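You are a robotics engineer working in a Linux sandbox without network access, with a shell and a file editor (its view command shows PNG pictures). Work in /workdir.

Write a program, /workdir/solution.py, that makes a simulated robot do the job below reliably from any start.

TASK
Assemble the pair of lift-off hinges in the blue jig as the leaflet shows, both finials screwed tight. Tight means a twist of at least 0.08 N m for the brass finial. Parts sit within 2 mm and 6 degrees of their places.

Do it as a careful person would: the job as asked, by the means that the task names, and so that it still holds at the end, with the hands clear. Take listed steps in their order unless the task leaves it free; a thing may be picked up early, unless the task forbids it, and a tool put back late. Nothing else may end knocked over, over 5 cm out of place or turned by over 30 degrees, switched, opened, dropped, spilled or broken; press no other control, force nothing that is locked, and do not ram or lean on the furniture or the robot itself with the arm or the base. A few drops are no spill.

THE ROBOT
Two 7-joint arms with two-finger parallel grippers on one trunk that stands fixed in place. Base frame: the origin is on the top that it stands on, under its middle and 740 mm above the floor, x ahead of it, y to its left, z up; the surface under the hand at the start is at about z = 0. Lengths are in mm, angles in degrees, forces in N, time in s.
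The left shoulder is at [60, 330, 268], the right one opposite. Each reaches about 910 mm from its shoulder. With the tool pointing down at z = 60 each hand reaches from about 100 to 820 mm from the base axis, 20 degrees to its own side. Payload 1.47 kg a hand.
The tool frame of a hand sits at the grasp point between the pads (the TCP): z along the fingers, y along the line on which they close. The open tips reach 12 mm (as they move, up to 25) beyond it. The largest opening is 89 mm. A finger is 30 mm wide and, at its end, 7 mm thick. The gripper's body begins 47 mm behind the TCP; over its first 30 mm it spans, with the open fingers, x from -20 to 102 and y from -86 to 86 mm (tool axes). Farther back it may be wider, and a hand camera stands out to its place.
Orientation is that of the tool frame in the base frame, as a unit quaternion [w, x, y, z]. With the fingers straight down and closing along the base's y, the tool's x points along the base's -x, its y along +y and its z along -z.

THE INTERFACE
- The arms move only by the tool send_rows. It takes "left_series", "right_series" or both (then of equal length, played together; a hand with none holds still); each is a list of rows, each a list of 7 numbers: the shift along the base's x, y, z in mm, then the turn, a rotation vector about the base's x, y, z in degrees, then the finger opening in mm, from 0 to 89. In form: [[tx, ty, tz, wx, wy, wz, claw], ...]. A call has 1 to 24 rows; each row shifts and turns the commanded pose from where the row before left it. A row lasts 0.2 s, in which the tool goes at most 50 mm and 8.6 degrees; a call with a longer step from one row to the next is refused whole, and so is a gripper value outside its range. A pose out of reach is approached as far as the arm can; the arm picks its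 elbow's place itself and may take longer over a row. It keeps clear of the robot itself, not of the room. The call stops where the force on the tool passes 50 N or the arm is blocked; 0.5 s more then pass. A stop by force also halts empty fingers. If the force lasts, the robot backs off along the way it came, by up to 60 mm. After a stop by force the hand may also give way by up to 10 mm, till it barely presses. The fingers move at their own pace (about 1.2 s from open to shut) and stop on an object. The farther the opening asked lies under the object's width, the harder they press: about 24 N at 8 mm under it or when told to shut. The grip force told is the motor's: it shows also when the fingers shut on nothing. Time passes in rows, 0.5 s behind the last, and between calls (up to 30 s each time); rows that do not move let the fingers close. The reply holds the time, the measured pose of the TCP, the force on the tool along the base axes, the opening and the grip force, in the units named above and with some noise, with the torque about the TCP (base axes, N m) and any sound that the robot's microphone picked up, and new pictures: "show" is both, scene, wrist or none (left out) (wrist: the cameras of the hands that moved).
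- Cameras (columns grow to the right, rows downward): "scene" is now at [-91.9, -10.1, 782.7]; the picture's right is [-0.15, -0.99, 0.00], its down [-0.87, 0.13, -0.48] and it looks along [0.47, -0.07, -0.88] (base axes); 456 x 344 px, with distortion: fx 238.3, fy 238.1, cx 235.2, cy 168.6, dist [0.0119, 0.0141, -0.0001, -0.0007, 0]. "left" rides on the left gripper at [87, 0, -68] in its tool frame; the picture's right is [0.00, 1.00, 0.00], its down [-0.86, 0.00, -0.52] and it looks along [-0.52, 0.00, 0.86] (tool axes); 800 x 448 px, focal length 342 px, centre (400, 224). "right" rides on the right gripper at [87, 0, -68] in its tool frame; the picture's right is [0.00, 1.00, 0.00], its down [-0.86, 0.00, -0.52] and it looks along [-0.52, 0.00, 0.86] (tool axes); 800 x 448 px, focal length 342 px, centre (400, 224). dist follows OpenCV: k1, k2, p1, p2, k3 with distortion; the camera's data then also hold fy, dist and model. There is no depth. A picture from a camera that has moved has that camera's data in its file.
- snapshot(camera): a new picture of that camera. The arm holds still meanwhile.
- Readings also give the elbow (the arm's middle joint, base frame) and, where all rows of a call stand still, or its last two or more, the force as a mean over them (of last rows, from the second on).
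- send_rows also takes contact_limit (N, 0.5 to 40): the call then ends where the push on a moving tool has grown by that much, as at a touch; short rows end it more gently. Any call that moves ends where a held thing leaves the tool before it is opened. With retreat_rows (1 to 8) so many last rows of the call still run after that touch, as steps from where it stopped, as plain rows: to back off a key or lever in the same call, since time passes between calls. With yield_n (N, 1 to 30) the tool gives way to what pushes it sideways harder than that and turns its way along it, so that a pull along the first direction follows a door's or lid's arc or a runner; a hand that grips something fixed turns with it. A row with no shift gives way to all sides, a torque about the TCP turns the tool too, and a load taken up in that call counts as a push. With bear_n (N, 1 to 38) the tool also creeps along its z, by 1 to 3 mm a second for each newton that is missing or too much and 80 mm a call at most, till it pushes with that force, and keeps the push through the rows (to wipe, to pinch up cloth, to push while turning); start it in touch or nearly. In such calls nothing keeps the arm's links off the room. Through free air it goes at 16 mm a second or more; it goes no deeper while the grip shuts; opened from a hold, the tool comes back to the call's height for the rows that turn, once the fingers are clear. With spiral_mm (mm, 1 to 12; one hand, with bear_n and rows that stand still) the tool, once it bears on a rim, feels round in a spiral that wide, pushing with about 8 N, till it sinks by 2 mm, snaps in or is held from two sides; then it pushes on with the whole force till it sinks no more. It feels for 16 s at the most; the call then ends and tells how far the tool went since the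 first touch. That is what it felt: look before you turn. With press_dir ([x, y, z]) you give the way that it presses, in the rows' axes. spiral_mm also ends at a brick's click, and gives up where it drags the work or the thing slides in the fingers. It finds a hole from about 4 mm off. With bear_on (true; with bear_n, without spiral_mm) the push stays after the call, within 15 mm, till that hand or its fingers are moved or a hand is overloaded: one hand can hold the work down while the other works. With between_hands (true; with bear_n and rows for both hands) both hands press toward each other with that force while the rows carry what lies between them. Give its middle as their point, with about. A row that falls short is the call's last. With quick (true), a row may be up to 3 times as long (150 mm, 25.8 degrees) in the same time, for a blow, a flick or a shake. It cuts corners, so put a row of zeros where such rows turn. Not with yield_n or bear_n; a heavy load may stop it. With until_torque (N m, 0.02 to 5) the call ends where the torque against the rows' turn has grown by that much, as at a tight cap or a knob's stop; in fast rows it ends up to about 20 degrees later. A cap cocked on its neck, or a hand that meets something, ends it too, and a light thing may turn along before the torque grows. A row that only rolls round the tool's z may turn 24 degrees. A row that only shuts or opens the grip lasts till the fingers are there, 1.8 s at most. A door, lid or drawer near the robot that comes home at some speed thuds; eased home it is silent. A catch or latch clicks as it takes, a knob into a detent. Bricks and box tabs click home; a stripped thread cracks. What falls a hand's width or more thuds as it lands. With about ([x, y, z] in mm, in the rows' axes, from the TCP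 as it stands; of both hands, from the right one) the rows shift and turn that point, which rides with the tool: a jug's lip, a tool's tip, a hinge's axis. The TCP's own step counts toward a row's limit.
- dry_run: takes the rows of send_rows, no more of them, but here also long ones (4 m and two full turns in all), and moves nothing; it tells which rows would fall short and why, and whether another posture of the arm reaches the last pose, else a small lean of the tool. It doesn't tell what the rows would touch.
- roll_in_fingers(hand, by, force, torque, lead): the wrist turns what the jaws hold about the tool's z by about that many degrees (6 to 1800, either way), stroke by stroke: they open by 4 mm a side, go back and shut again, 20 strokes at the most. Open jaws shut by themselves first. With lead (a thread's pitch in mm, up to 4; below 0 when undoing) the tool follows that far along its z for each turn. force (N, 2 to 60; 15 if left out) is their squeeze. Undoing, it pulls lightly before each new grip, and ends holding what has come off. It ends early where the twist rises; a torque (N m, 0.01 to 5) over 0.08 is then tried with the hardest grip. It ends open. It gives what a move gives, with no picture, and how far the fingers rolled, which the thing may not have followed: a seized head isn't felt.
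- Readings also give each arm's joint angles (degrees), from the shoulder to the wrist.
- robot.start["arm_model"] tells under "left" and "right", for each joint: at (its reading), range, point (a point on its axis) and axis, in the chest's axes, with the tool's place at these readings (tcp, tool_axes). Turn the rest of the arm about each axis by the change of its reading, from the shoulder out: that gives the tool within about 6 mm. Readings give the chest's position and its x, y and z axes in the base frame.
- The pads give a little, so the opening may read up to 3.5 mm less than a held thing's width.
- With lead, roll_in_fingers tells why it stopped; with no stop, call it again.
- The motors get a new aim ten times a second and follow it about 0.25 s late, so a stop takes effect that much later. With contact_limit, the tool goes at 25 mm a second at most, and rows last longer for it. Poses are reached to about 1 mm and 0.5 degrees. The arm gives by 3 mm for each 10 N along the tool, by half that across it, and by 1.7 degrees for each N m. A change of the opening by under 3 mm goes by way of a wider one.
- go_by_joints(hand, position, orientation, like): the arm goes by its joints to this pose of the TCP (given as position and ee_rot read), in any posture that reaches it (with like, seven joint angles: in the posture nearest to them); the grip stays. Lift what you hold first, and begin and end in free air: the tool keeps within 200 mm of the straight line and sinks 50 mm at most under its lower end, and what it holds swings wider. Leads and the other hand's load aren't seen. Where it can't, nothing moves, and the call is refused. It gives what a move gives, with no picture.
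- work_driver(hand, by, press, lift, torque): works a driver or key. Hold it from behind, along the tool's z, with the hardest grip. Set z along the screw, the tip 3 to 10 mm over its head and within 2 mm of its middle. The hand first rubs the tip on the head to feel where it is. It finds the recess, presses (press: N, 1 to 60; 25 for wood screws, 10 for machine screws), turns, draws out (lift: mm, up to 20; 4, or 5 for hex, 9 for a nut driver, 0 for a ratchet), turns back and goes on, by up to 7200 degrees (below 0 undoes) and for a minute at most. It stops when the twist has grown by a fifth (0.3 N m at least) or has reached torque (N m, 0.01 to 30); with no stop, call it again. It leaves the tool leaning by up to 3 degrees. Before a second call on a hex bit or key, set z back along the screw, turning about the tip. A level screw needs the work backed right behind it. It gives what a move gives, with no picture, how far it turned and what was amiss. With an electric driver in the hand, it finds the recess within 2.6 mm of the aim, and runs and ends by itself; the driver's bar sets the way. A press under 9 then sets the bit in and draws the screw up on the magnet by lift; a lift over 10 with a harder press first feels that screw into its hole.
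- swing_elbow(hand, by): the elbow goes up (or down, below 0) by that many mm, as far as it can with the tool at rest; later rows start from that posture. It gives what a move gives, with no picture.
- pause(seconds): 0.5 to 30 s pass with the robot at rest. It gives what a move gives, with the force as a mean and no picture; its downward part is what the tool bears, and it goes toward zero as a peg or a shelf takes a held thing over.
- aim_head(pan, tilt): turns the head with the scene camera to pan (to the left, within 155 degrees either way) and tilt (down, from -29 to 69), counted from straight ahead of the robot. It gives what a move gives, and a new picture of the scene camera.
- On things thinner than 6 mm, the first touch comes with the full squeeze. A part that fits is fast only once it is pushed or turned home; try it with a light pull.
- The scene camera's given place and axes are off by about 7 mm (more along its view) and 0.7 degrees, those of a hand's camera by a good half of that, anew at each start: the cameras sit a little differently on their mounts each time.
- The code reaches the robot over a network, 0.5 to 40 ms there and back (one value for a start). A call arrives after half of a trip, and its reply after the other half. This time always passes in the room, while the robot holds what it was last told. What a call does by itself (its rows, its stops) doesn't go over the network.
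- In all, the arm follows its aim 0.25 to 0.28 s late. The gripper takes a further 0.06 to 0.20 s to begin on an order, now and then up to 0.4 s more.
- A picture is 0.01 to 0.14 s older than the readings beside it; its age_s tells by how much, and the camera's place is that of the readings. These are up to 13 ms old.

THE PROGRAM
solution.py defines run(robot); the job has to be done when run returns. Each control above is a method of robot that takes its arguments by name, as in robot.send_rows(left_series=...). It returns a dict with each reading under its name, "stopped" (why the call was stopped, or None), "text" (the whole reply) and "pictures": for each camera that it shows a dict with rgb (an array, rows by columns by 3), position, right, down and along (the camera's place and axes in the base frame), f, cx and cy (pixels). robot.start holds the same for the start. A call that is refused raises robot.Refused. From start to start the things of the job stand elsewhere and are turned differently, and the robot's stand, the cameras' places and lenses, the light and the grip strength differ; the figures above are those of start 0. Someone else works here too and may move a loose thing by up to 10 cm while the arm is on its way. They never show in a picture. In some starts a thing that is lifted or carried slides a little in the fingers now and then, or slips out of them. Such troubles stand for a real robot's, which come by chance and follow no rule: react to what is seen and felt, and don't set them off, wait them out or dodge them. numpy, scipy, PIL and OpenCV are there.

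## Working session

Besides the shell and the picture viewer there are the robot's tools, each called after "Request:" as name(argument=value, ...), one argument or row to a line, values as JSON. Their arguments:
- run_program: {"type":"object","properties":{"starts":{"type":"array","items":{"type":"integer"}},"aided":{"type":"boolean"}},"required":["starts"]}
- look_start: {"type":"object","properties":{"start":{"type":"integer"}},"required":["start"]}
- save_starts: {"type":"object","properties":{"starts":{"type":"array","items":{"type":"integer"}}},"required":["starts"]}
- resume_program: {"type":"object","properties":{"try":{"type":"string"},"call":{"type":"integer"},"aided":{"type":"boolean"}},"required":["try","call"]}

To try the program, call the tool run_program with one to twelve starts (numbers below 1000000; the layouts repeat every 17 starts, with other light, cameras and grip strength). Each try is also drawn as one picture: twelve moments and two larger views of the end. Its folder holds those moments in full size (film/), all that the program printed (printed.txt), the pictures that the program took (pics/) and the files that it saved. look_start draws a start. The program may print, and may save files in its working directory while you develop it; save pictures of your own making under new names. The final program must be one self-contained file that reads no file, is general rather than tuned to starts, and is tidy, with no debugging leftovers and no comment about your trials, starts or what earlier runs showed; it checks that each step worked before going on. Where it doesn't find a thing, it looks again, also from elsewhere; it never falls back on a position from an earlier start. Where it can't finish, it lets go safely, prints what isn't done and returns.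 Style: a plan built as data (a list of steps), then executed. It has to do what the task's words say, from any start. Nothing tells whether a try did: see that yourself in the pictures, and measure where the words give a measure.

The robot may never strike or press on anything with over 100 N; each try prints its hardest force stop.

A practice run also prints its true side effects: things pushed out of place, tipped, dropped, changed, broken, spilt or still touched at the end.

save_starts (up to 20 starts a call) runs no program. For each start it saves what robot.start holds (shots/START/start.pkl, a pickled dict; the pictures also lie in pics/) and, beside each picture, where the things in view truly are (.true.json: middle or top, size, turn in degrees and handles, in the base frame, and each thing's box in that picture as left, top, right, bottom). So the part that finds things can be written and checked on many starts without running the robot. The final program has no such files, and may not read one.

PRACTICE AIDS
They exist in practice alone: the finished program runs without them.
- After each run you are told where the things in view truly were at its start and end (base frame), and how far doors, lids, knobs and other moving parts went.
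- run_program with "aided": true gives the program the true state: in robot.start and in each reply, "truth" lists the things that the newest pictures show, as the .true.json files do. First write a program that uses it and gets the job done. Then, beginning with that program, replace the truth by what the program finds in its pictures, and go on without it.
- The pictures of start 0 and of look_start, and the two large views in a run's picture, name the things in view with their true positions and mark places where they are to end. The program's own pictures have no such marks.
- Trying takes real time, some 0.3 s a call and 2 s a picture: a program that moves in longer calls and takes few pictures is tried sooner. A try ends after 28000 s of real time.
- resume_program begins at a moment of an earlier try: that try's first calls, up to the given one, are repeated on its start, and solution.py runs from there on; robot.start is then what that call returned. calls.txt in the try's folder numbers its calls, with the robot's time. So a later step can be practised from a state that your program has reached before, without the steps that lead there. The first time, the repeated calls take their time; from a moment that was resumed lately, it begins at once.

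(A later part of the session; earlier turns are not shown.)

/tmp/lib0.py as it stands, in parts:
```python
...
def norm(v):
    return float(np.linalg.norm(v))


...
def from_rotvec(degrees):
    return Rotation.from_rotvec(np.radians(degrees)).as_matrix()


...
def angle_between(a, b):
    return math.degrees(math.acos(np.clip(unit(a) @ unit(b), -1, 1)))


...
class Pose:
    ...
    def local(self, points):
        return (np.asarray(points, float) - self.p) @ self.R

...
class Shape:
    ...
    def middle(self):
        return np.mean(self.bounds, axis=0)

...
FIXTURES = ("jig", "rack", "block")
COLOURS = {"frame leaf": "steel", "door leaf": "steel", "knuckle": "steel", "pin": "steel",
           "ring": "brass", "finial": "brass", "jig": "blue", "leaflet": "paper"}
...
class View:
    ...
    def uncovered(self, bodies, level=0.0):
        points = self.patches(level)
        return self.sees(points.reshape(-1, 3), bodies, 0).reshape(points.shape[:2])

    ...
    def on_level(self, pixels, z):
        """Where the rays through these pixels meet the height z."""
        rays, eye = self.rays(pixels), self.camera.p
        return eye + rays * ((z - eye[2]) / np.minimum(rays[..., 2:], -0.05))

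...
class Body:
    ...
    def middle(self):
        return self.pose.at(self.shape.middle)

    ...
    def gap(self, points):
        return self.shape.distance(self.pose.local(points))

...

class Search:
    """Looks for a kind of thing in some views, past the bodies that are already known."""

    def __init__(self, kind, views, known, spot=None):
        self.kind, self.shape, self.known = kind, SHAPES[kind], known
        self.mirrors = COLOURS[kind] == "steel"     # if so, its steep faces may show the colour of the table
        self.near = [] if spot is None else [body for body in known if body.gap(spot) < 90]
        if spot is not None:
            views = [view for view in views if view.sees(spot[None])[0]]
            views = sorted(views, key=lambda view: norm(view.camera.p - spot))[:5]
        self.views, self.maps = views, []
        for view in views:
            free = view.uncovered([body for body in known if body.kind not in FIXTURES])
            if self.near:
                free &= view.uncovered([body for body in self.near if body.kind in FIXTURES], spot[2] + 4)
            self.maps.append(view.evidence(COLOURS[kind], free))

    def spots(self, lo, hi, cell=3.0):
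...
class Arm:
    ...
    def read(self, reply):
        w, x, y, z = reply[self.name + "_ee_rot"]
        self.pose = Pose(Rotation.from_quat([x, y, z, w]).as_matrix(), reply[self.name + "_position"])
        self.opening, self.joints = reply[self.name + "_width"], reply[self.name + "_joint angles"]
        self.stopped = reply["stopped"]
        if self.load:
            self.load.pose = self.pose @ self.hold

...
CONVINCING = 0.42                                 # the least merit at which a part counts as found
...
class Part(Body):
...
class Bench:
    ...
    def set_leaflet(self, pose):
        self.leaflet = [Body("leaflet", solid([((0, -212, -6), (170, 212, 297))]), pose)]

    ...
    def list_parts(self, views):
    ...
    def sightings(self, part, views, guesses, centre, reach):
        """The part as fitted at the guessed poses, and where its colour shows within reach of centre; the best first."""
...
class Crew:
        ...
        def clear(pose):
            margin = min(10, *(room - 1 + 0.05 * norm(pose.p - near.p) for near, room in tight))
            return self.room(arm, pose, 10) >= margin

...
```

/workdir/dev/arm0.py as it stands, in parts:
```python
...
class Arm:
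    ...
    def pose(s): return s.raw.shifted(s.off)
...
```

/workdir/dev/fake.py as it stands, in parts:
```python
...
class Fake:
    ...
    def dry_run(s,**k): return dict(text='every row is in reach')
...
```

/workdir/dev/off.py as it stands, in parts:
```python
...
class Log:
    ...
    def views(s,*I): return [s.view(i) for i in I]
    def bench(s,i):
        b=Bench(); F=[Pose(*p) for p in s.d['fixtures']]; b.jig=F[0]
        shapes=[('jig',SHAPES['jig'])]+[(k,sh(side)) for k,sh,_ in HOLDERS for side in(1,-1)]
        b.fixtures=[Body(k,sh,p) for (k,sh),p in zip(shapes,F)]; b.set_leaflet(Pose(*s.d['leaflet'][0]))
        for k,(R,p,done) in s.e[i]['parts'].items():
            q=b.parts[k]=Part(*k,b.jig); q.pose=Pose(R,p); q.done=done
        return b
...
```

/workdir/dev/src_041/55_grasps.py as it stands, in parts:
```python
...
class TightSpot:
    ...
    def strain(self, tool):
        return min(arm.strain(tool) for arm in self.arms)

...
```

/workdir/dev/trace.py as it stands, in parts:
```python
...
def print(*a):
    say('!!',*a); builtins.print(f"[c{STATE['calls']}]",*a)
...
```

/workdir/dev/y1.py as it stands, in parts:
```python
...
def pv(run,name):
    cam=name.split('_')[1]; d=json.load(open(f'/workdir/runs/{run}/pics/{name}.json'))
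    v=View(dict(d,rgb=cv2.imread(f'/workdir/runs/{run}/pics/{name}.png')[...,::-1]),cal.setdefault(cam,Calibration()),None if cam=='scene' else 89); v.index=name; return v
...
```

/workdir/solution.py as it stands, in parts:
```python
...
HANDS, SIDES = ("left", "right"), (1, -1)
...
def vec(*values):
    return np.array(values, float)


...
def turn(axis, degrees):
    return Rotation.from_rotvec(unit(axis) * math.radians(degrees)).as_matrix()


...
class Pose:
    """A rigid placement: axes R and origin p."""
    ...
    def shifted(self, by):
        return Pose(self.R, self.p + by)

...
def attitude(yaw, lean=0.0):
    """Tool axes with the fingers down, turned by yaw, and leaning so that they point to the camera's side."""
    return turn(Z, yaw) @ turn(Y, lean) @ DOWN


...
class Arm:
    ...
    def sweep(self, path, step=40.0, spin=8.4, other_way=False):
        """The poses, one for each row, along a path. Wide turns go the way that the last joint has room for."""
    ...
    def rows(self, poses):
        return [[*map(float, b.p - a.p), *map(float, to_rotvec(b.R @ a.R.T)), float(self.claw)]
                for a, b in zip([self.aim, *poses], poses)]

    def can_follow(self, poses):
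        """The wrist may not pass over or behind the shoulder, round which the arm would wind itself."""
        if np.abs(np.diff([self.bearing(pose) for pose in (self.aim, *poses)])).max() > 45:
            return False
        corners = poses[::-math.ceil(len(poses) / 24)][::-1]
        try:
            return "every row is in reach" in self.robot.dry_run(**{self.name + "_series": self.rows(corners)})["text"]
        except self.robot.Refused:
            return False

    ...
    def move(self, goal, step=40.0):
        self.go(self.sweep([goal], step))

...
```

View /tmp/m.png

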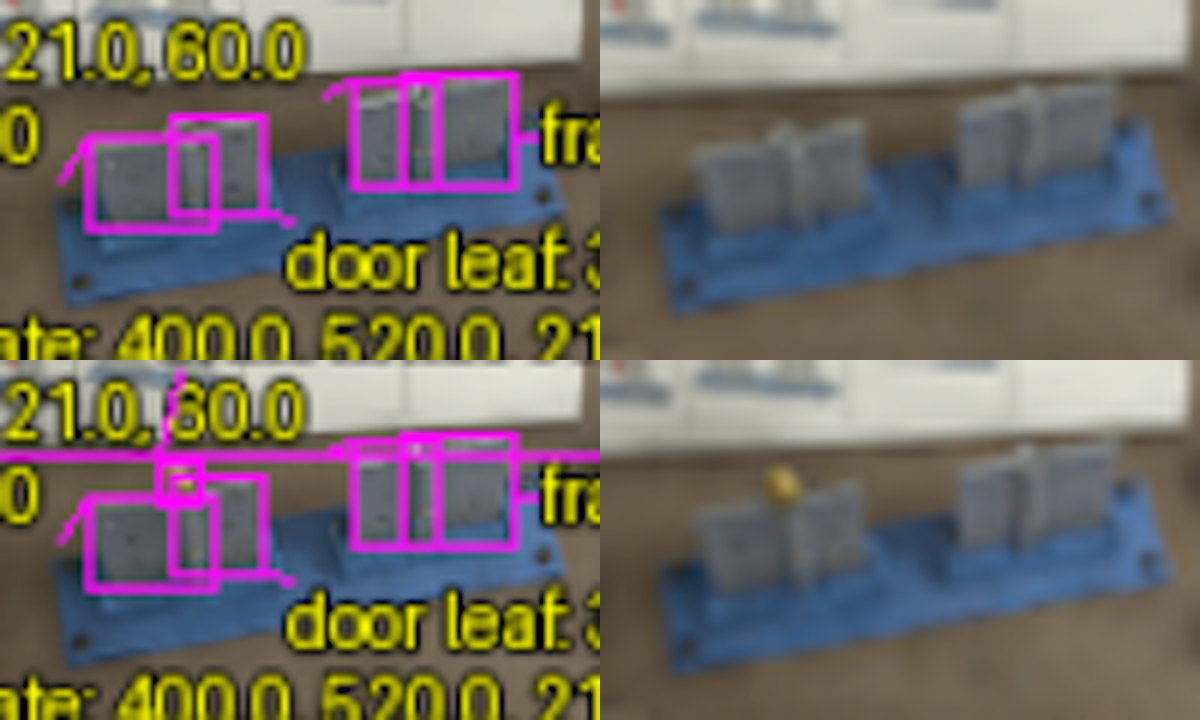

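```bash
cd /workdir && python3 - <<'EOF'
import cv2,numpy as np
im=cv2.imread('/workdir/runs/041_start107/film.png')
a=cv2.resize(im[730:930,170:470],None,fx=4,fy=4,interpolation=cv2.INTER_CUBIC)
b=np.hstack([cv2.resize(im[y+65:y+165,x+85:x+235],None,fx=4,fy=4,interpolation=cv2.INTER_CUBIC) for x,y in((640,0),(320,400))])
o=(255*(np.vstack([a,b])/255.)**0.6).astype(np.uint8)
h=cv2.cvtColor(o,cv2.COLOR_BGR2HSV); h[...,1]=np.clip(h[...,1]*1.6,0,255); cv2.imwrite('/tmp/m.png',cv2.cvtColor(h,cv2.COLOR_HSV2BGR))
EOF
```

```text
(no output)
```

View /tmp/m.png

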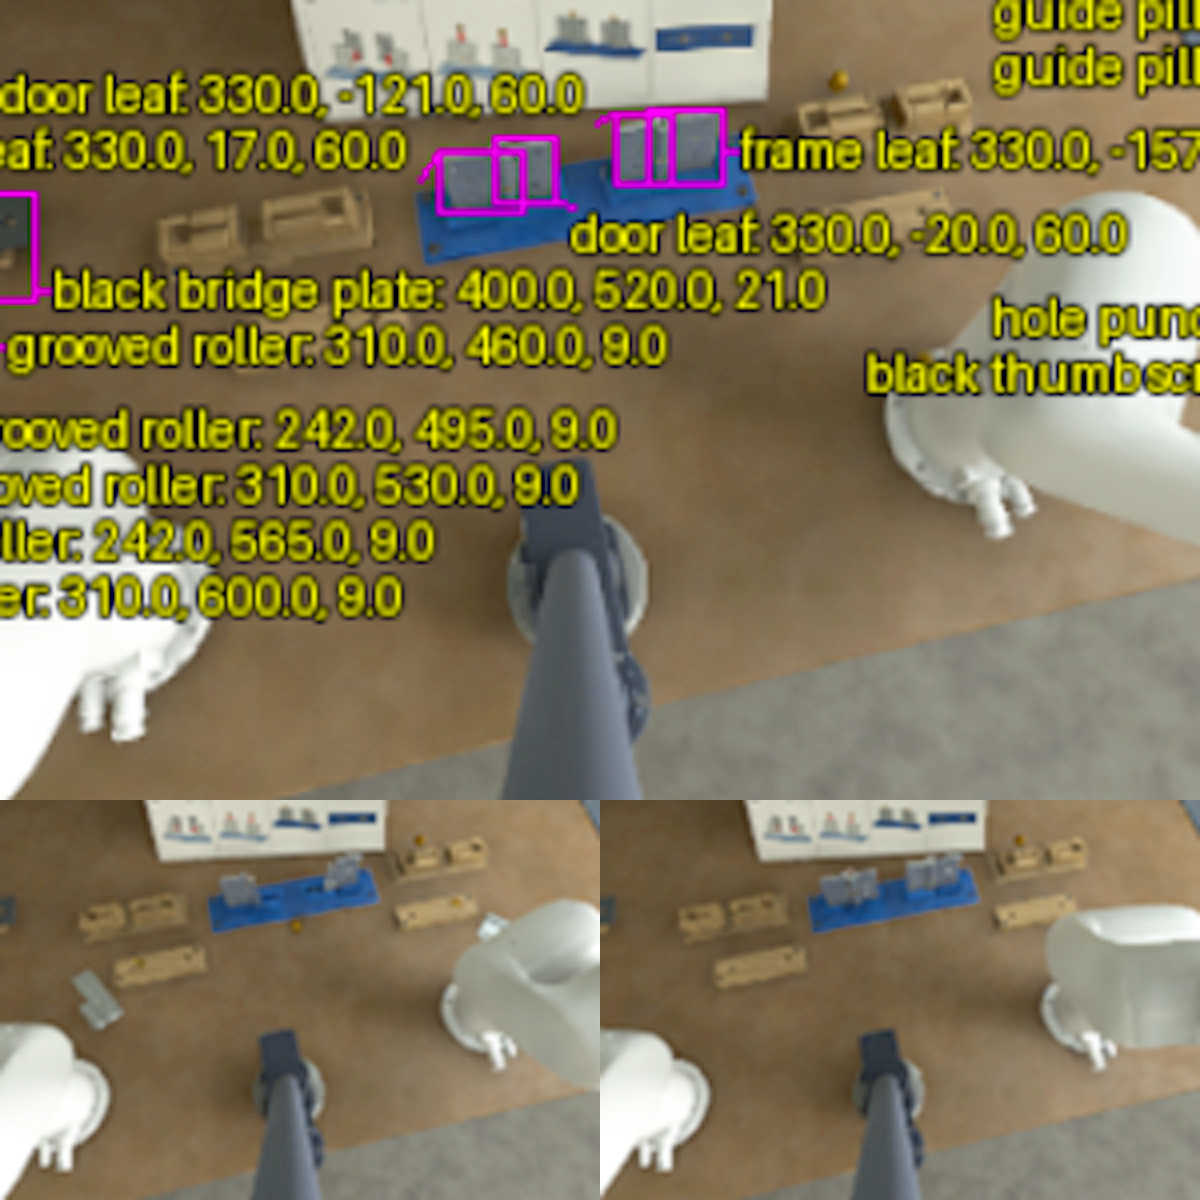

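```bash
cd /workdir && python3 - <<'EOF'
import cv2,numpy as np,sys
sys.path.insert(0,'dev')
from y1 import *
out=[]
for r in ('041_start107','043_start107','045_start124'):
    im=cv2.imread(f'/workdir/runs/{r}/film.png')
    out.append(cv2.resize(im[800:850,380:430],None,fx=8,fy=8,interpolation=cv2.INTER_CUBIC))
im=cv2.imread(f'/workdir/runs/041_start107/film.png')
row=[cv2.resize(im[y+100:y+125,x+190:x+215],None,fx=16,fy=16,interpolation=cv2.INTER_CUBIC) for x,y in((0,0),(0,200),(320,200))]
cv2.imwrite('/tmp/m.png',(255*(np.vstack([np.hstack(out),np.hstack(row)])/255.)**0.7).astype(np.uint8))
v=pv('043_start107','452_scene'); k=344/400
print(v.on_level(np.array([[(401.3-55)*k,(819.3-600)*k],[(170+838/4-55)*k,(130+78/4)*k]]),9))
EOF
```

```text
[[ 127.59 -313.71    9.  ]
 [ 417.2  -328.12    9.  ]]
```

View /tmp/m.png

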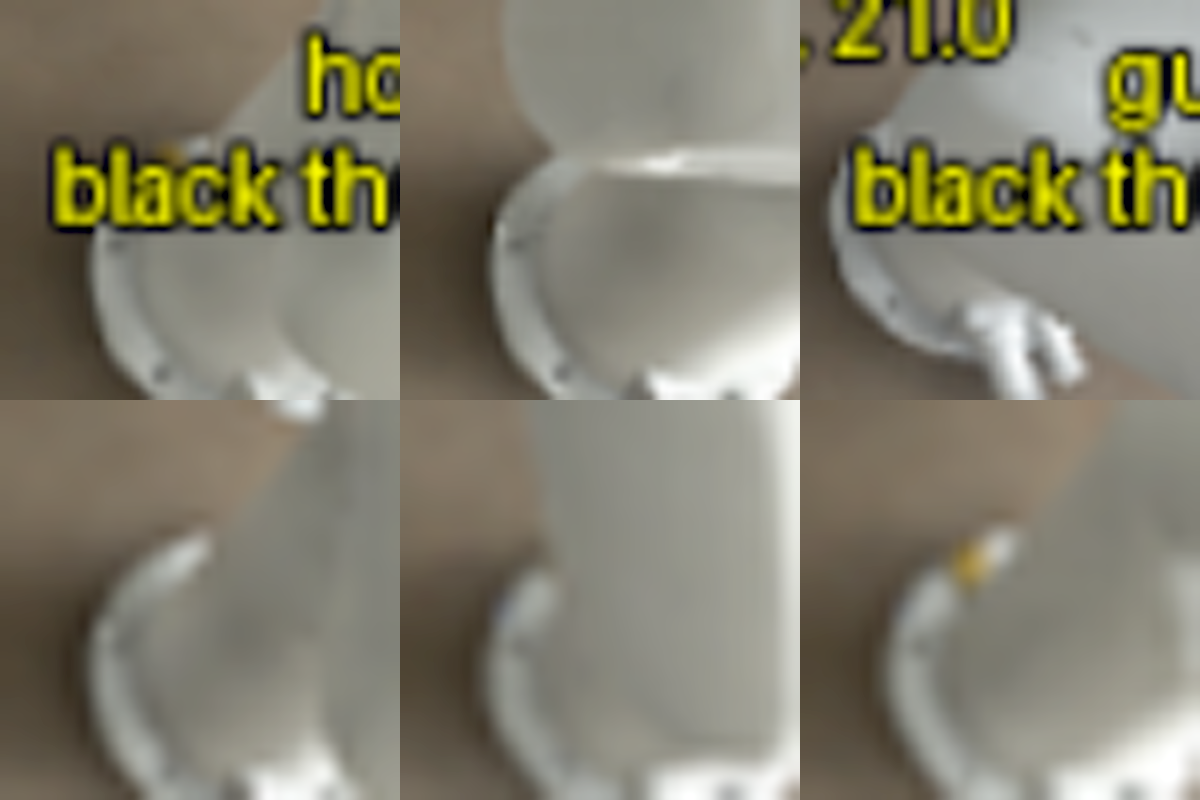

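```bash
cd /workdir && cat src/55_grasps.py; sed -n '/def hand_shape/,/^$/p;/def tip_reach/,/^$/p' src/20_shapes.py; cat > dev/probe_reach.py <<'EOF'

# ---- probe: how near the posts may the fingers come
def run(robot):
    arms=[Arm(robot,n) for n in HANDS]
    r=arms[1]; r.claw=0
    r.move(r.aim.shifted(60*Z)); r.move(Pose(attitude(-90),(280,-500,320)))
    for post,bearings in ((vec(60,-330,0),(17,70)),(vec(0,0,0),(0,80))):
        for bearing in bearings:
            out=turn(Z,bearing)@X
            for arm in arms:
                for lean,yaw in ((0,180),(20,180),(35,180),(45,0),(60,0),(45,90),(45,-90)):
                    R=turn(Z,bearing)@turn(Y,lean)@attitude(yaw); res=[]
                    for d in (50,60,75,100):
                        goal=Pose(R,post+d*out+20*Z); keep=arm.claw; arm.claw=30
                        poses=arm.sweep([Pose(R,goal.p+80*out+140*Z),goal]); corners=poses[::-math.ceil(len(poses)/24)][::-1]
                        try: t=robot.dry_run(**{arm.name+'_series':arm.rows(corners)})['text']
                        except robot.Refused as e: t=str(e)
                        arm.claw=keep
                        if 'every row is in reach' in t: res.append(f'OK at {d}'); break
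                        if d==60: res.append(t.replace('\n',' ')[-330:])
                    with open('out.txt','a') as f: print(post[:2],bearing,arm.name,lean,yaw,f'strain {arm.strain(goal):.1f}',res[::-1],file=f)
EOF
cat src/[1-9]*.py dev/probe_reach.py > solution.py
```

```text
# ---------------------------------------------------------------- ways to take hold of a part

HOVER = 45.0

# From its upper end: where the fingers are on a part's x axis, how far down its z axis the tips come, the width there,
# and how much of that depth may be given up to a lean of the hand.
FROM_ABOVE = {"frame leaf": (29, 72, 3, 0), "door leaf": (26, 72, 3, 0), "pin": (0, 55, 7.8, 4),
              "ring": (0, 1.1, 15.8, 1.8), "finial": (0, 9, 16.6, 3)}
# From its side: places along its z axis with the x of both sides there, and how far past them the tips may come.
ACROSS = {"door leaf": ([(25, 8.2, 40), (33, 8.2, 40), (17, 8.2, 40)], (5, 3, 1.4)),
          "frame leaf": ([(25, -8, 50), (35, -8, 50)], (5, 3, 1.4)),
          "pin": ([(18, -3.9, 3.9), (8, -3.9, 3.9)], (3.4,)),
          "ring": ([(3, -7.9, 7.9), (8, -7.9, 7.9)], (7, 4)),
          "finial": ([(z, -8.3, 8.3) for z in (12, 9, 15, 18, 20, 22)], (7.3, 5, 3))}
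# Anyhow: two corners between which the middle of a pinch may lie, the axis along which the fingers shut, and the width.
PINCHES = {"door leaf": [((24, 0, 10), (24, 0, 36), X, 31.8), ((16, 0, 60), (16, 0, 90), X, 48),
                         ((24, 0, 10), (36, 0, 90), Y, 3), ((0, -6, 76.5), (0, 6, 76.5), Z, KNUCKLE)],
           "frame leaf": [((29, 0, 64), (29, 0, 90), X, 41.8), ((21, 0, 10), (21, 0, 40), X, 58),
                          ((24, 0, 10), (46, 0, 90), Y, 3), ((0, -6, 23.5), (0, 6, 23.5), Z, KNUCKLE)],
           "pin": [((0, 0, 4), (0, 0, 72), X, 7.8), ((0, 0, 38), (0, 0, 38), Z, PIN_LENGTH)],
           "ring": [((0, 0, 2), (0, 0, 4), X, 15.8), ((0, 0, 3), (6, 0, 3), Z, RING_HEIGHT)],
           "finial": [((0, 0, 8), (0, 0, 19), X, 16.6)]}
FINGERS = solid([((-15, -7, -15), (15, 7, tip_reach(0)))])       # the shut fingers' ends


class Grasp:
    """The tool's pose at a part, for fingers that shut to width there; or for shut ones that go on by stroke."""

    def __init__(self, use, tool, part_pose, width, cost, play=None, stroke=None):
        self.use, self.width, self.cost, self.stroke = use, width, cost, stroke
        self.tool, self.part_pose, self.hold = tool, part_pose, tool.inv() @ part_pose
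        self.opening = min(width + (play if play is not None else 12 if width > 25 else 17 if width > 5 else 21), 89)
        self.up = Z if use == PUSH else steepest(tool.R[:, 1])

    def above(self, height):
        return self.tool.shifted(height * self.up)

    def room(self, part, others):
        """How far the hand stays from other things on its way; 0 if there is no way."""
        down = [Body("hand", hand_shape(round(self.opening)), self.above(height)) for height in (1.8, 8, 18, 30, HOVER)]
        along = [down[0].moved(self.above(1).shifted(share * self.stroke))
                 for share in np.linspace(0, 1, 7) if self.use == PUSH]
        room = 8.0
        for hand in down + along:
            room = hand.room(others, room)
            if room < 1.5 or hand.heights.min() < 0.3 or hand in down and hand.room([part], 2) < 2:
                return 0
        return room * (Body("hand", hand_shape(round(self.width)), self.above(3.5)).room(others, 1) > -0.5)


def steepest(normal):
    """The way up within the plane that has this normal."""
    return unit(Z - normal * normal[2] + 1e-6 * X)


def levelled(direction):
    """A direction, tipped toward the level by as much as the fingers put up with."""
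    level = unit(direction * (1, 1, 0) + 1e-6 * X)
    return unit(direction + (level - direction) * min(1, 12 / max(angle_between(level, direction), 1)))


def flipped(part_pose, kind):
    middle = SHAPES[kind].middle
    return part_pose @ Pose(turn(X, 180), middle - turn(X, 180) @ middle)


def tool_from_above(kind, spin=0, lean=0):
    """The tool's pose in the axes of a part held for assembly; with spin 0 the camera is on a leaf's knuckle side."""
    x, tips, width, spare = FROM_ABOVE[kind]
    R = attitude(spin, lean)
    rising = R[:, 0] * np.sign(lean)
    corner = vec(x, 0, tips) - rising * (1, 1, 0) * min(15, spare / max(rising[2], 1e-6))
    return Pose(R, corner + 15 * rising - tip_reach(width) * R[:, 2])


def grasps_from_above(kind, pose):
    width = FROM_ABOVE[kind][2]
    if pose.R[2, 2] < 0.5:
        return
    if "leaf" in kind:
        yield from (Grasp(FIT, pose @ tool_from_above(kind, spin), pose, width, spin / 180) for spin in (0, 180))
        return
    for spin, lean in itertools.product(range(0, 360, 15), (0, 12, -12, 22, -22)):
        spun = Pose(axes_from(pose.R[:, 2], X) @ turn(Z, spin), pose.p)
        use = STAND if kind == "finial" and lean else FIT
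        yield Grasp(use, spun @ tool_from_above(kind, 0, lean), spun, width, abs(lean) / 40)


def grasps_across(kind, pose):
    """Grasps from the side after which a part can be stood up, or be taken by the other hand."""
    axis = pose.R[:, 2]
    if abs(axis[2]) > 0.93:
        return
    if "leaf" not in kind:
        pose = Pose(axes_from(axis, np.cross(Z, axis)), pose.p)
    closing = levelled(pose.R[:, 0])
    down = unit(np.cross(closing, axis))
    down = down * -np.sign(down[2])
    places, depths = ACROSS[kind]
    leans = (30, 45, 60) if kind in ("finial", "ring") else (0, 15, -15)
    for (rank, (z, *sides)), depth, lean, sense in itertools.product(enumerate(places), depths, leans, (1, -1)):
        contacts, width = pose.at([(x, 0, z) for x in sides]), sides[1] - sides[0]
        sine, cosine = math.sin(math.radians(lean)), math.cos(math.radians(lean))
        forward = down * cosine - axis * sine
        corner = contacts.mean(axis=0) + down * (depth + abs(np.diff(contacts @ down)[0]) / 2)
        tips = corner - 15 * np.sign(lean) * (axis * cosine + down * sine)
        tool = Pose(axes_from(forward, sense * np.cross(closing, forward)), tips - forward * tip_reach(width))
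        hand, cost = Body("hand", hand_shape(round(width)), tool), 0.05 * (depths[0] - depth)
        if forward[2] > -0.45:
            continue
        if kind in ("finial", "ring"):
            line = tool.local(pose.at(np.outer(np.linspace(*((6, 18.5) if kind == "finial" else (0, 6)), 26), Z)))
            gripped = np.mean((np.abs(line[:, 0]) < 15) & (line[:, 2] < tip_reach(width)))
            if gripped >= 0.33 and (kind == "ring" or pose.local(tool.at(hand.shape.probes))[:, 2].min() > 0.5):
                yield Grasp(STAND, tool, pose, width, cost + 2 * (1 - gripped))
        elif hand.room([Body("hand", hand_shape(25), pose @ tool_from_above(kind, 90 * (kind == "pin")))]) >= 15:
            cost += 0.1 * rank + 0.3 * (tool.R[:, 0] @ axis > 0) + abs(lean) / 30 * (1 + abs(z - 55) / 20)
            yield Grasp(PASS, tool, pose, width, cost)


def useful_grasps(part):
    poses = [part.pose, flipped(part.pose, part.kind)] if part.kind in ("pin", "ring") else [part.pose]
    families = (grasps_from_above, grasps_across)
    return [grasp for pose in poses for family in families for grasp in family(part.kind, pose)]


@functools.lru_cache(maxsize=None)
def hand_points(opening):
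    """Points on the edges of the hand, closest together on the fingers."""
    fingers = Shape()
    for lo, hi in hand_shape(opening).boxes:
        if hi[2] > 0:
            fingers.box(lo, hi)
    return np.vstack([fingers.outline(X, 3)[0], hand_shape(opening).probes])


class TightSpot:
    """Finds pinches and pushes that get a part out from between other things, or from where the arms reach it badly."""

    def __init__(self, part, others, arms):
        self.part, self.arms, self.points = part, arms, part.pose.at(np.vstack([part.shape.probes, part.shape.skin[0]]))
        self.slanted = [body for body in others if body.kind == "leaflet"]
        self.corner, heights = part.middle[:2] - 300, np.zeros((600, 600), np.float32)
        blocks = [body.pose.at(list(itertools.product(*zip(*span))))
                  for body in others if body not in self.slanted for span in body.shape.spans]
        for corners in sorted(blocks, key=lambda corners: corners[:, 2].max()):
            outline = cv2.convexHull(np.round(corners[:, :2] - self.corner).astype(np.int32))
            cv2.fillConvexPoly(heights, outline, round(corners[:, 2].max()))
        self.tops = np.unique(heights)
        self.beside = np.dstack([distance_transform_edt(heights < top) - distance_transform_edt(heights >= top)
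                                 for top in self.tops]).astype(np.float32)
        plain = [grasp for grasp in useful_grasps(part) if grasp.room(part, [])]
        self.hands = [(grasp.tool, grasp.above(2).at(hand_points(round(grasp.opening))))
                      for grasp in plain[::len(plain) // 8 + 1]]
        self.slides = list(self.ways_out())

    def room(self, points):
        """Roughly how far the points stay from the other things, all but the leaflet taken as upright prisms."""
        x, y = np.clip(points[:, :2] - self.corner + 0.5, 0, 599).astype(int).T
        gaps = np.maximum(self.beside[y, x], 3 * (points[:, 2:].astype(np.float32) - self.tops) + 3).min(axis=1)
        gaps = np.min([gaps, *(body.gap(points) for body in self.slanted)], axis=0)
        return gaps.min() - 0.02 * np.count_nonzero(gaps < 0)

    def strain(self, tool):
        return min(arm.strain(tool) for arm in self.arms)

    def awkwardness(self, move):
        """How hard the part would be to take after this move; 0 is easy."""
        plain = [np.clip(5 - self.room(move.at(points)), 0, 12) / 3 + min(self.strain(move @ tool), 4)
                 for tool, points in self.hands]
        return min(plain, default=0) + max(20 - self.room(move.at(self.points) + 6 * Z), 0) / 6

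    def ways_out(self):
        """The costs and shifts of pushes that leave the part easier to take. Things by its way may turn it aside."""
        now, least = self.awkwardness(Pose()), min(self.room(self.points), 0) - 1.5
        dodges = sorted(itertools.product((0, 1.5, -1.5, 3, -3), (0, 2, -2, 4, -4)), key=norm)
        for bearing in range(0, 360, 10):
            heading, dodged = turn(Z, bearing), np.zeros(2)
            for length in range(6, 100, 6):
                for dodge in dodged + dodges:
                    R = turn(Z, dodge[1])
                    move = Pose(R, self.part.middle - R @ self.part.middle + heading @ (length, dodge[0], 0))
                    if self.room(move.at(self.points)) > least:
                        break
                else:
                    break
                dodged, then = dodge, self.awkwardness(move)
                if now - then > 1.5 - 0.3 * self.part.failures:
                    yield length / 60 + norm(dodged) / 15 + then, heading @ X * length

    def pinch(self, which, spin, first, second, skew, lean, aside, depth, play, sense):
        """A grasp made of these numbers, with its least margin."""
        part = self.part
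        lo, hi, axis, width = PINCHES[part.kind][int(which)]
        pose = part.pose if "leaf" in part.kind else part.pose @ Pose(turn(Z, spin))
        across, contact = pose.R @ axis, pose.at(lo + np.subtract(hi, lo) * (first, first, second))
        closing = turn(Z, skew * (width < 20)) @ levelled(across)
        forward = turn(closing, lean) @ -steepest(closing)
        R = axes_from(forward, math.copysign(1, sense) * np.cross(closing, forward))
        tool = Pose(R, contact + R @ (aside, 0, depth + abs(across @ forward) * width / 2 - tip_reach(width)))
        cost = 4 / depth + 4 / (15 - abs(aside)) + 6 / play + norm(contact - part.middle) / 40 + abs(skew) / 30
        grasp = Grasp(SHIFT, tool, pose, width, cost + 3 * abs(closing[2]) * (width > 7), play)
        hand = tool.at(hand_points(round(grasp.opening)))
        return grasp, min(self.room(hand), 2 * part.gap(hand).min() - 2.5, 50 * (-0.45 - forward[2]))

    def push(self, which, target, bearing, behind, lower, yaw, lean, roll):
        """A stroke of the shut fingers made of these numbers, with its least margin."""
        (cost, shift), point = self.slides[int(which)], self.points[int(target)]
        way, R = unit(shift), attitude(yaw, lean) @ turn(X, roll)
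        tool = Pose(R, point - behind * turn(Z, bearing) @ way)
        tool.p[2] = point[2] - lower - (FINGERS.probes @ R[2]).min()
        before, after = (FINGERS.distance(tool.local(self.points - ahead * way)) for ahead in (0, 8))
        lever = np.cross(way, self.points[after < after.min() + 1].mean(axis=0) - self.part.middle)[2]
        hand = tool.at(hand_points(0)) - Z
        rooms = [self.room(hand + share * shift) for share in (0, 0.25, 0.5, 0.75, 1.1)]
        cost += abs(lever) / 10 + 5 / max(-after.min(), 1)
        margin = min(*rooms, 3 * before.min() - 6, -1 - 2 * after.min())
        return Grasp(PUSH, tool, self.part.pose, 0, cost, 0, shift + 4 * way), margin

    def breed(self, make, lows, highs):
        """Grasps made of random numbers between lows and highs; the best are varied further, each by itself."""
        def rank(values):
            grasp, margin = make(*values)
            tightness = 6 / min(margin, 6) if margin > 2 else 11 - 4 * margin
            return grasp.cost + tightness + self.strain(grasp.tool)

        spread, highs = np.subtract(highs, lows), np.subtract(highs, 1e-6)
        draws = sorted(RANDOM.uniform(lows, highs, (4000, len(lows))), key=rank)[:20]
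        for scale in np.geomspace(0.2, 0.02, 20):
            steps = RANDOM.normal(0, scale, (len(draws), 15, len(lows))) * spread
            steps *= RANDOM.random(steps.shape) < 0.4
            draws = [min([draw, *np.clip(draw + tries, lows, highs)], key=rank) for draw, tries in zip(draws, steps)]
        return [grasp for grasp, margin in itertools.starmap(make, draws) if margin > 1]

    def grasps(self):
        found = self.breed(self.pinch, (0, 0, 0, 0, -12, -60, -12.5, 1.4, 5.5, -1),
                           (len(PINCHES[self.part.kind]), 360, 1, 1, 12, 60, 12.5, 15, 17, 1))
        if self.slides:
            found += self.breed(self.push, (0, 0, -90, 8, 0, -180, -55, -35),
                                (len(self.slides), len(self.points), 90, 25, 8, 180, 55, 35))
        return found
def tip_reach(opening):
    """How far the finger tips stand beyond the TCP: the fingers swing on 55 mm links."""
    return math.sqrt(55 ** 2 - ((min(opening, 89) - 18) / 2) ** 2) - 30

def hand_shape(opening, whole=True):
    """The fingers with their links and, for the whole hand, its body, camera and wrist, in the tool's axes."""
    tip, half, boxes = tip_reach(opening), opening / 2, [((-20, -50, -80), (20, 50, -47))]
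    for s in (1, -1):
        boxes += [((-15.5, s * half, tip - 40), (15.5, s * (half + 7), tip)),
                  ((-10, s * half, tip - 40), (10, s * (half + 13), tip - 14)),
                  ((-17, s * (half + 2), tip - 54), (17, s * (half + 20), tip - 36)),
                  ((-17, s * (half + 8), -75), (17, s * (half + 43), tip - 50))]
    if not whole:
        return solid(boxes)
    boxes += [((-40, -62, -150), (40, 62, -77)), ((-62, -35, -145), (-30, 35, -92)), ((40, -46, -105), (106, 46, -50))]
    return solid(boxes, [(-325, -150, 55)])
```

Request:
resume_program(
  try="041_start107",
  call=403,
  aided=true,
)

```text
start 107: the program ran to its end; ended at 533 s after 209 calls; force stops 0; side effects: lift finial is still touched; picture: runs/046_start107/film.png
truly, at the start (base frame, mm): frame leaf middle [350.0, 169.0, 58.0], turned 90.0 degrees; steel pivot pin middle [245.0, 125.0, 46.0], turned -90.0 degrees; door leaf middle [215.0, 285.0, 5.0], turned -58.0 degrees; frame leaf middle [350.0, -309.0, 58.0], turned -90.0 degrees; door leaf middle [177.0, -425.0, 5.0], turned 137.0 degrees; brass finial middle [401.0, -329.0, 13.0], turned 118.0 degrees; leaflet middle [527.0, -65.0, 133.0], turned -99.0 degrees
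truly, at the end (base frame, mm): frame leaf middle [330.0, 17.0, 60.0], turned 89.0 degrees; door leaf middle [330.0, -20.0, 60.0], turned -89.0 degrees; frame leaf middle [330.0, -157.0, 60.0], turned -90.0 degrees; door leaf middle [330.0, -121.0, 60.0], turned 90.0 degrees; brass finial middle [279.0, -503.0, 296.0], turned 77.0 degrees; brass finial middle [401.0, -329.0, 13.0], turned 118.0 degrees; grooved roller middle [310.0, 460.0, 9.0], turned -90.0 degrees; grooved roller middle [310.0, 530.0, 9.0], turned -90.0 degrees; black bridge plate middle [400.0, 520.0, 21.0], turned -90.0 degrees; grooved roller middle [242.0, 565.0, 9.0], turned -90.0 degrees; grooved roller middle [310.0, 600.0, 9.0], turned -90.0 degrees; guide pillar middle [185.0, -770.0, 54.0], turned -90.0 degrees; hole punch middle [135.0, -770.0, 29.0], turned -90.0 degrees; guide pillar middle [185.0, -830.0, 54.0], turned -90.0 degrees; black thumb screw middle [83.0, -785.0, 28.0], turned -90.0 degrees; hole punch middle [135.0, -820.0, 29.0], turned -90.0 degrees
```

```bash
cd /workdir && cp dev/solution_041.py solution.py && d=runs/$(ls runs | tail -1) && cut -c1-62 $d/out.txt | paste - - | column -t -s$'\t'; grep "OK at \(75\|100\)" $d/out.txt | head -4 | cut -c1-420
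```

```text
[  60. -330.] 17 left 20 180 strain 0.9 ['OK at 100', "left hand would fall short: row 22, 23 (row 22: the arm would meet the robot's body; short by 33.0 mm and 0.0 degrees; no clear posture reaches the last pose from here)"]
[  60. -330.] 17 left 35 180 strain 1.0 ['OK at 100', "left hand would fall short: row 22, 23 (row 22: the arm would meet the robot's body; short by 30.0 mm and 0.0 degrees; no clear posture reaches the last pose from here)"]
[  60. -330.] 17 left 45 0 strain 1.4 ['OK at 100', 'left hand would fall short: row 22, 23 (row 22: the arm would meet the other arm; short by 33.0 mm and 0.0 degrees; no clear posture reaches the last pose from here)']
[  60. -330.] 17 left 60 0 strain 3.0 ['OK at 100', "left hand would fall short: row 22, 23 (row 22: the arm would meet the robot's body; short by 26.0 mm and 0.0 degrees; no clear posture reaches the last pose from here)"]bash: column: command not found
```

```bash
cd /workdir && sed -E "s/(left|right) hand would fall short: row [0-9, ]*\(row [0-9]*: //; s/; no clear posture.*//; s/the arm would meet/meet/; s/short by //; s/ degrees.*//; s/strain/s/; s/  */ /g; s/\[ 60. -330.\]/base/; s/\[0. 0.\]/post/" runs/046_start107/out.txt | cut -c1-100
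```

```text
base 17 left 0 180 s 0.9 ['meet the other arm; 11.0 mm and 0.0
base 17 left 20 180 s 0.9 ['OK at 100', "meet the robot's body; 33.0 mm and 0.0
base 17 left 35 180 s 1.0 ['OK at 100', "meet the robot's body; 30.0 mm and 0.0
base 17 left 45 0 s 1.4 ['OK at 100', 'meet the other arm; 33.0 mm and 0.0
base 17 left 60 0 s 3.0 ['OK at 100', "meet the robot's body; 26.0 mm and 0.0
base 17 left 45 90 s 1.2 ["meet the robot's body; 18.0 mm and 0.0
base 17 left 45 -90 s 3.9 ["meet the robot's body; 50.0 mm and 0.0
base 17 right 0 180 s 17.9 ["meet the robot's body; 11.0 mm and 0.0
base 17 right 20 180 s 2.0 ['OK at 100', "meet the robot's body; 32.0 mm and 0.0
base 17 right 35 180 s 0.2 ['OK at 100', "meet the robot's body; 31.0 mm and 0.0
base 17 right 45 0 s 2.5 ["meet the robot's body; 31.0 mm and 0.0
base 17 right 60 0 s 3.2 ["meet the robot's body; 30.0 mm and 0.0
base 17 right 45 90 s 0.4 ["meet the robot's body; 29.0 mm and 0.0
base 17 right 45 -90 s 0.3 ["meet the robot's body; 32.0 mm and 0.0
base 70 left 0 180 s 0.5 ['meet the other arm; 41.0 mm and 5.0
base 70 left 20 180 s 0.5 ['OK at 100', "meet the robot's body; 55.0 mm and 0.0
base 70 left 35 180 s 0.6 ['OK at 100', "meet the robot's body; 53.0 mm and 0.0
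base 70 left 45 0 s 0.3 ['OK at 100', 'meet the other arm; 21.0 mm and 0.0
base 70 left 60 0 s 0.5 ['OK at 100', "meet the robot's body; 18.0 mm and 0.0
base 70 left 45 90 s 0.3 ["meet the robot's body; 32.0 mm and 0.0
base 70 left 45 -90 s 0.9 ['joint 1 at its end (1 is at the shoulder); 26.0 mm and 0.0
base 70 right 0 180 s 17.9 ["meet the robot's body; 18.0 mm and 1.0
base 70 right 20 180 s 2.0 ['OK at 100', "meet the robot's body; 25.0 mm and 2.0
base 70 right 35 180 s 0.2 ['OK at 100', "meet the robot's body; 17.0 mm and 0.0
base 70 right 45 0 s 1.3 ['OK at 100', "meet the robot's body; 19.0 mm and 10.0
base 70 right 60 0 s 1.5 ['OK at 100', "meet the robot's body; 60.0 mm and 0.0
base 70 right 45 90 s 0.3 ['OK at 100', "meet the robot's body; 19.0 mm and 0.0
base 70 right 45 -90 s 0.5 ['OK at 100', "meet the robot's body; 22.0 mm and 0.0
post 0 left 0 180 s 0.0 ['OK at 75', "meet the robot's body; 19.0 mm and 0.0
post 0 left 20 180 s 0.1 ['OK at 50']
post 0 left 35 180 s 0.2 ['OK at 50']
post 0 left 45 0 s 0.7 ['OK at 50']
post 0 left 60 0 s 1.0 ['OK at 50']
post 0 left 45 90 s 0.3 ['OK at 100', "meet the robot's body; 7.0 mm and 0.0
post 0 left 45 -90 s 0.7 ['OK at 100', "meet the robot's body; 36.0 mm and 0.0
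post 0 right 0 180 s 0.0 ['OK at 75', "meet the robot's body; 19.0 mm and 0.0
post 0 right 20 180 s 0.1 ['OK at 75', "meet the robot's body; 32.0 mm and 0.0
post 0 right 35 180 s 0.2 ['OK at 75', "meet the robot's body; 7.0 mm and 0.0
post 0 right 45 0 s 0.7 ['OK at 75', "meet the robot's body; 9.0 mm and 0.0
post 0 right 60 0 s 1.0 ['OK at 100', "meet the robot's body; 8.0 mm and 0.0
post 0 right 45 90 s 0.7 ['OK at 100', "meet the robot's body; 43.0 mm and 0.0
post 0 right 45 -90 s 0.3 ['OK at 100', "meet the robot's body; 8.0 mm and 0.0
post 80 left 0 180 s 1.3 ["meet the robot's body; 12.0 mm and 5.0
post 80 left 20 180 s 12.8 ["meet the robot's body; 34.0 mm and 14.0
post 80 left 35 180 s 20.6 ["meet the robot's body; 16.0 mm and 7.0
post 80 left 45 0 s 17.9 ["meet the robot's body; 10.0 mm and 1.0
post 80 left 60 0 s 15.7 ["meet the robot's body; 8.0 mm and 1.0
post 80 left 45 90 s 18.0 ["meet the robot's body; 18.0 mm and 4.0
post 80 left 45 -90 s 19.1 ["meet the robot's body; 9.0 mm and 3.0
post 80 right 0 180 s 0.5 ['meet the other arm; 37.0 mm and 1.0
post 80 right 20 180 s 0.4 ['meet the other arm; 26.0 mm and 1.0
post 80 right 35 180 s 0.4 ['meet the other arm; 26.0 mm and 1.0
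post 80 right 45 0 s 3.3 ['meet the other arm; 3.0 mm and 1.0
post 80 right 60 0 s 6.4 ['meet the other arm; 48.0 mm and 14.0
post 80 right 45 90 s 0.9 ['meet the other arm; 10.0 mm and 1.0
post 80 right 45 -90 s 1.0 ['meet the other arm; 10.0 mm and 1.0
```

```bash
cd /workdir && grep -n "^COLOURS\|^FIXTURES" -A1 src/20_shapes.py && python3 - <<'EOF'
p='/workdir/src/40_search.py'; s=open(p).read()
old='''        self.views, self.maps = views, []
        for view in views:
            free = view.uncovered([body for body in known if body.kind not in FIXTURES])
            if self.near:
                free &= view.uncovered([body for body in self.near if body.kind in FIXTURES], spot[2] + 4)
            self.maps.append(view.evidence(COLOURS[kind], free))
'''
new='''        self.views, self.maps = views, [self.evidence(view, spot) for view in views]

    def evidence(self, view, spot):
        """The fit to its colour, where no known body shows. Brass also counts in front of bodies that have none."""
        def beside(bodies, kinds, level=0.0):
            return view.uncovered([body for body in bodies if body.kind in kinds], level)

        colour, free = COLOURS[self.kind], beside(self.known, ("ring", "finial"))
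        if self.near:
            free &= beside(self.near, FIXTURES, spot[2] + 4)
        image = view.evidence(colour, free & beside(self.known, ("robot", "leaflet", "frame leaf", "door leaf", "pin")))
        if colour != "brass":
            return image
        in_front = view.evidence(colour, free & beside(self.known, ("leaflet",), UNPRINTED))
        return np.where(in_front > 0, in_front, image)
'''
assert old in s
s=s.replace(old,new).replace('''class Search:''','''UNPRINTED = 18      # how high the leaflet's lower margin stands


class Search:''',1)
open(p,'w').write(s)
EOF
grep -n "Search(" src/*.py | grep -v "^src/40" | cut -c1-150
cat > dev/y2.py <<'EOF'
import sys,re; sys.path.insert(0,'/workdir/dev')
from off import *
import lib0
NEW=Search.evidence
def OLD(s,view,spot):
    free=view.uncovered([b for b in s.known if b.kind not in FIXTURES])
    if s.near: free&=view.uncovered([b for b in s.near if b.kind in FIXTURES],spot[2]+4)
    return view.evidence(COLOURS[s.kind],free)
def both(f):
    out=[]
    for e in (OLD,NEW):
        Search.evidence=e; lib0.RANDOM=np.random.default_rng(1); out.append(f())
    return out
def S(b): return f"{b.middle.round()} t{angle_between(b.pose.R[:,2],Z):.0f} m{b.merit:.2f}"
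for run in sys.argv[1:]:
    L=Log(run); last=0; name=None; runlen=0; same=0; groups=[]
    for line in open(f'/workdir/runs/{run}/trace.txt'):
        m=re.match(r'   c\d+ view (\d+)',line)
        if m: last=int(m[1]); runlen+=1; continue
        if line.startswith('   c') or 'dry:' in line or 'unw' in line: continue
        m=re.match(r'- find (left|right) (.*)',line)
        if m: name=(m[2].strip(),1 if m[1]=='left' else -1)
        if runlen>=10: groups.append(('over',last,None))
        elif runlen==3 and name and COLOURS[name[0]]=='brass' and 'final' not in line: groups.append(('near',last,name))
        runlen=0
    for what,i,name in groups:
        L.cache.clear(); b=L.bench(i)
        if what=='near':
            V=L.views(i-2,i-1,i); part=b.parts[name]
            o,n=both(lambda:[x for x in b.sightings(part,V,[],part.middle,130) if x.merit>CONVINCING][:1])
            T=[t for j in (i-2,i-1,i) for t in L.e[j]['truth'] if name[0] in t['name']]
            if len(o)==len(n) and (not o or norm(o[0].middle-n[0].middle)<1.5 and angle_between(o[0].pose.R[:,2],n[0].pose.R[:,2])<12): same+=1
            else:
                t=min(T,key=lambda t:norm((n or o)[0].middle-t['centre']),default=None)
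                print(run,i,name,'old',[*map(S,o)],'new',[*map(S,n)],'true',t and (t['centre'],t['tilt']),flush=True)
        elif b.parts:
            V=[v for v in L.views(*range(i-11,i+1)) if v.opening is not None]
            for kind in ('ring','finial'):
                ghost=Part(kind,1,b.jig)
                o,n=both(lambda:[x for x in b.sightings(ghost,V,[],ghost.middle,1000) if x.merit>0.7*CONVINCING])
                print(run,i,'overview',kind,'old',[*map(S,o)],'new',[*map(S,n)],flush=True) if len(o)!=len(n) else None; same+=len(o)==len(n)
        else:
            V=[v for v in L.views(*range(i-11,i+1)) if v.opening is not None]
            def f():
                b.list_parts(V); return [(p.name,p.sure,p.middle,p.pose.R[:,2]) for p in b.parts.values() if COLOURS[p.kind]=='brass']
            for x,y in zip(*both(f)):
                if x[1]==y[1] and norm(x[2]-y[2])<1.5 and angle_between(x[3],y[3])<12: same+=1
                else: print(run,'survey',x,y)
    print(run,'same',same,flush=True)
EOF
export OMP_NUM_THREADS=1 OPENBLAS_NUM_THREADS=1; python3 dev/y1.py | cut -c1-260 | grep -v "\[\]$" | head -3
(python3 dev/y2.py 045_start118 045_start121 045_start124 > /tmp/a.txt 2>&1 &  sleep 2; python3 dev/y2.py 045_start126 045_start129 045_start131 > /tmp/b.txt 2>&1; wait); cat /tmp/a.txt /tmp/b.txt | sed 's/  */ /g' | cut -c1-260
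```

```text
91:FIXTURES = ("jig", "rack", "block")
92:COLOURS = {"frame leaf": "steel", "door leaf": "steel", "knuckle": "steel", "pin": "steel",
93-           "ring": "brass", "finial": "brass", "jig": "blue", "leaflet": "paper"}
src/60_bench.py:77:        search = Search("jig", [view], self.posts)
src/60_bench.py:106:        search = Search("jig", views, self.posts)
src/60_bench.py:124:        rough = [Search("leaflet", seen, self.posts).standing(middle, (110, 220), 20, axes)[0]
src/60_bench.py:192:            body = Search(part.kind, views, known, middle).confirm(pose, (1, 1, 1, 0.5, 0.5, 1))
src/60_bench.py:200:            spots = Search(part.kind, views, known).spots((*lo[:2], bottom), (*hi[:2], top))
src/60_bench.py:201:            found += [Search(part.kind, views, known, spot).part_at(spot) for spot in spots[:4]]
src/60_bench.py:203:                found += [Search(part.kind, views, known, spot).upright_under(spot) for spot in spots[:25]]
src/80_job.py:75:        seen = Search(part.kind, [view], known, part.middle).confirm(part.pose, FLAT)
src/80_job.py:356:            search = Search(part.kind, views, self.bench.known(part), part.middle)
overview ['finial mid [330.   -1.8 117.1] tilt 99.3 az -67 sup 0.40 merit 0.38', 'finial mid [331.4  36.1  66. ] tilt 21.6 az 98 sup 0.36 merit 0.33', 'finial mid [334.5 -27.9  63.2] tilt 20.3 az -77 sup 0.41 merit 0.33']
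[441. -70.   0.] ['finial mid [327.5  -6.7 119.1] tilt 94.6 az 60 sup 0.51 merit 0.50', 'finial mid [ 275.  -109.8    8.3] tilt 90.0 az 110 sup 0.31 merit 0.25', 'finial mid [299.5 -47.3  50.6] tilt 35.5 az -25 sup 0.23 merit 0.06', 'finial mid [301.7 -40.3  6
[('457_left', False, -1.0, -0.0), ('460_left', True, 1.0, 1.0), ('463_left', False, -1.0, -0.0), ('466_left', True, 1.0, 1.0), ('469_left', True, 1.0, 0.0), ('472_left', False, -1.0, -0.0), ('478_right', False, -1.0, -0.0), ('481_right', False, -1.0, -0.0), ('
045_start118 same 33
045_start121 same 39
045_start124 same 42
045_start126 same 42
045_start129 87 ('finial', 1) old ['[216. 28. 8.] t90 m0.52'] new ['[219. 28. 8.] t90 m0.49'] true ([216.0, 28.0, 9.0], 90)
045_start129 same 35
045_start131 same 37
```

```bash
cd /workdir && cp src/40_search.py dev/40_search_unmasked.py && cp dev/src_041/40_search.py src/40_search.py && cat > dev/y3.py <<'EOF'
import sys,re; sys.path.insert(0,'/workdir/dev')
from off import *
rows=[]
for f in sorted(glob.glob('/workdir/runs/0[34]*/trace.txt')):
    leaf=jig=None; armed=False; n=0
    for line in open(f):
        m=re.match(r'  (leaflet|jig) \[(.*?)\] r\[(.*?)\]',line)
        if m:
            p=Pose(from_rotvec(np.array(m[3].split(),float)),np.array(m[2].split(),float))
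            if m[1]=='jig': jig=p
            else: b=Bench(); b.set_leaflet(p); leaf=b.leaflet[0]
        m=re.search(r'the (?:left|right) (finial|ring) has slipped',line)
        if m: armed=m[1]; n=0
        m=re.match(r'  recognise (True|False) (finial|ring) mid \[(.*?)\] tilt (\S+)',line)
        if m and m[2]==armed:
            n+=1
            if m[1]=='True':
                p=np.array(m[3].split(),float); armed=False
                rows.append((f.split('/')[3],m[2],jig.local(p).round(),float(m[4]),round(float(leaf.gap(p))),n))
print(len(rows),sum(r[1]=='finial' for r in rows))
for r in rows:
    if r[4]<30 or r[2][2]>60 or abs(r[2][0])<25 and abs(r[2][1])<120: print(*r)
EOF
python3 dev/y3.py
```

```text
125 100
039_start95 ring [ -1. -66.  97.] 38.5 187 5
044_start108 finial [136.  36.   8.] 90.0 8 1
045_start124 finial [  67. -142.    8.] 90.0 10 1
045_start129 finial [147. -18.   8.] 90.0 13 2
045_start131 finial [142. -94.   8.] 89.9 21 3
```

```bash
cd /workdir && cat > dev/y4.py <<'EOF'
import re,glob,collections,numpy as np
out=collections.defaultdict(list)
for f in sorted(glob.glob('/workdir/runs/03[5-9]*/trace.txt')+glob.glob('/workdir/runs/04*/trace.txt')):
    armed=False; J=None
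    for line in open(f):
        if 'has slipped' in line: armed=True; J=None
        if armed and 'hinge aside' in line: J=[]
        m=re.match(r'      judge \[.*?\] (.*?) mid \[(.*?)\].* sup (\S+) merit (\S+)',line)
        if m and J is not None: J.append((m[1],np.array(m[2].split(),float),float(m[3]),float(m[4])))
        m=re.match(r'  recognise (True|False) (.*?) mid \[(.*?)\]',line)
        if m and armed:
            if J:
                there=m[1]=='True' and np.linalg.norm(np.array(m[3].split(),float)-J[0][1])<20
                out[m[2],there].append((max(j[2] for j in J),max(j[3] for j in J))+((f.split('/')[3],) if there else ()))
            J=None; armed=m[1]=='False'
for k,v in out.items(): print(k,len(v),sorted(v)[::-1][:7])
EOF
python3 dev/y4.py
```

```text
('frame leaf', np.False_) 10 [(0.41, 0.19), (0.28, 0.16), (0.27, 0.13), (0.24, 0.09), (0.23, 0.15), (0.23, 0.15), (0.23, 0.11)]
('frame leaf', np.True_) 1 [(0.5, 0.18, '035_start77')]
('door leaf', np.False_) 8 [(0.49, 0.15), (0.4, 0.16), (0.39, 0.2), (0.38, 0.15), (0.36, 0.14), (0.3, 0.18), (0.3, 0.15)]
('finial', np.False_) 26 [(0.81, 0.61), (0.81, 0.6), (0.78, 0.58), (0.75, 0.56), (0.68, 0.51), (0.68, 0.51), (0.66, 0.49)]
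('pin', False) 8 [(0.41, 0.25), (0.37, 0.21), (0.34, 0.23), (0.34, 0.17), (0.32, 0.16), (0.31, 0.22), (0.29, 0.15)]
('ring', np.False_) 4 [(0.66, 0.44), (0.58, 0.44), (0.56, 0.31), (0.43, 0.32)]
```

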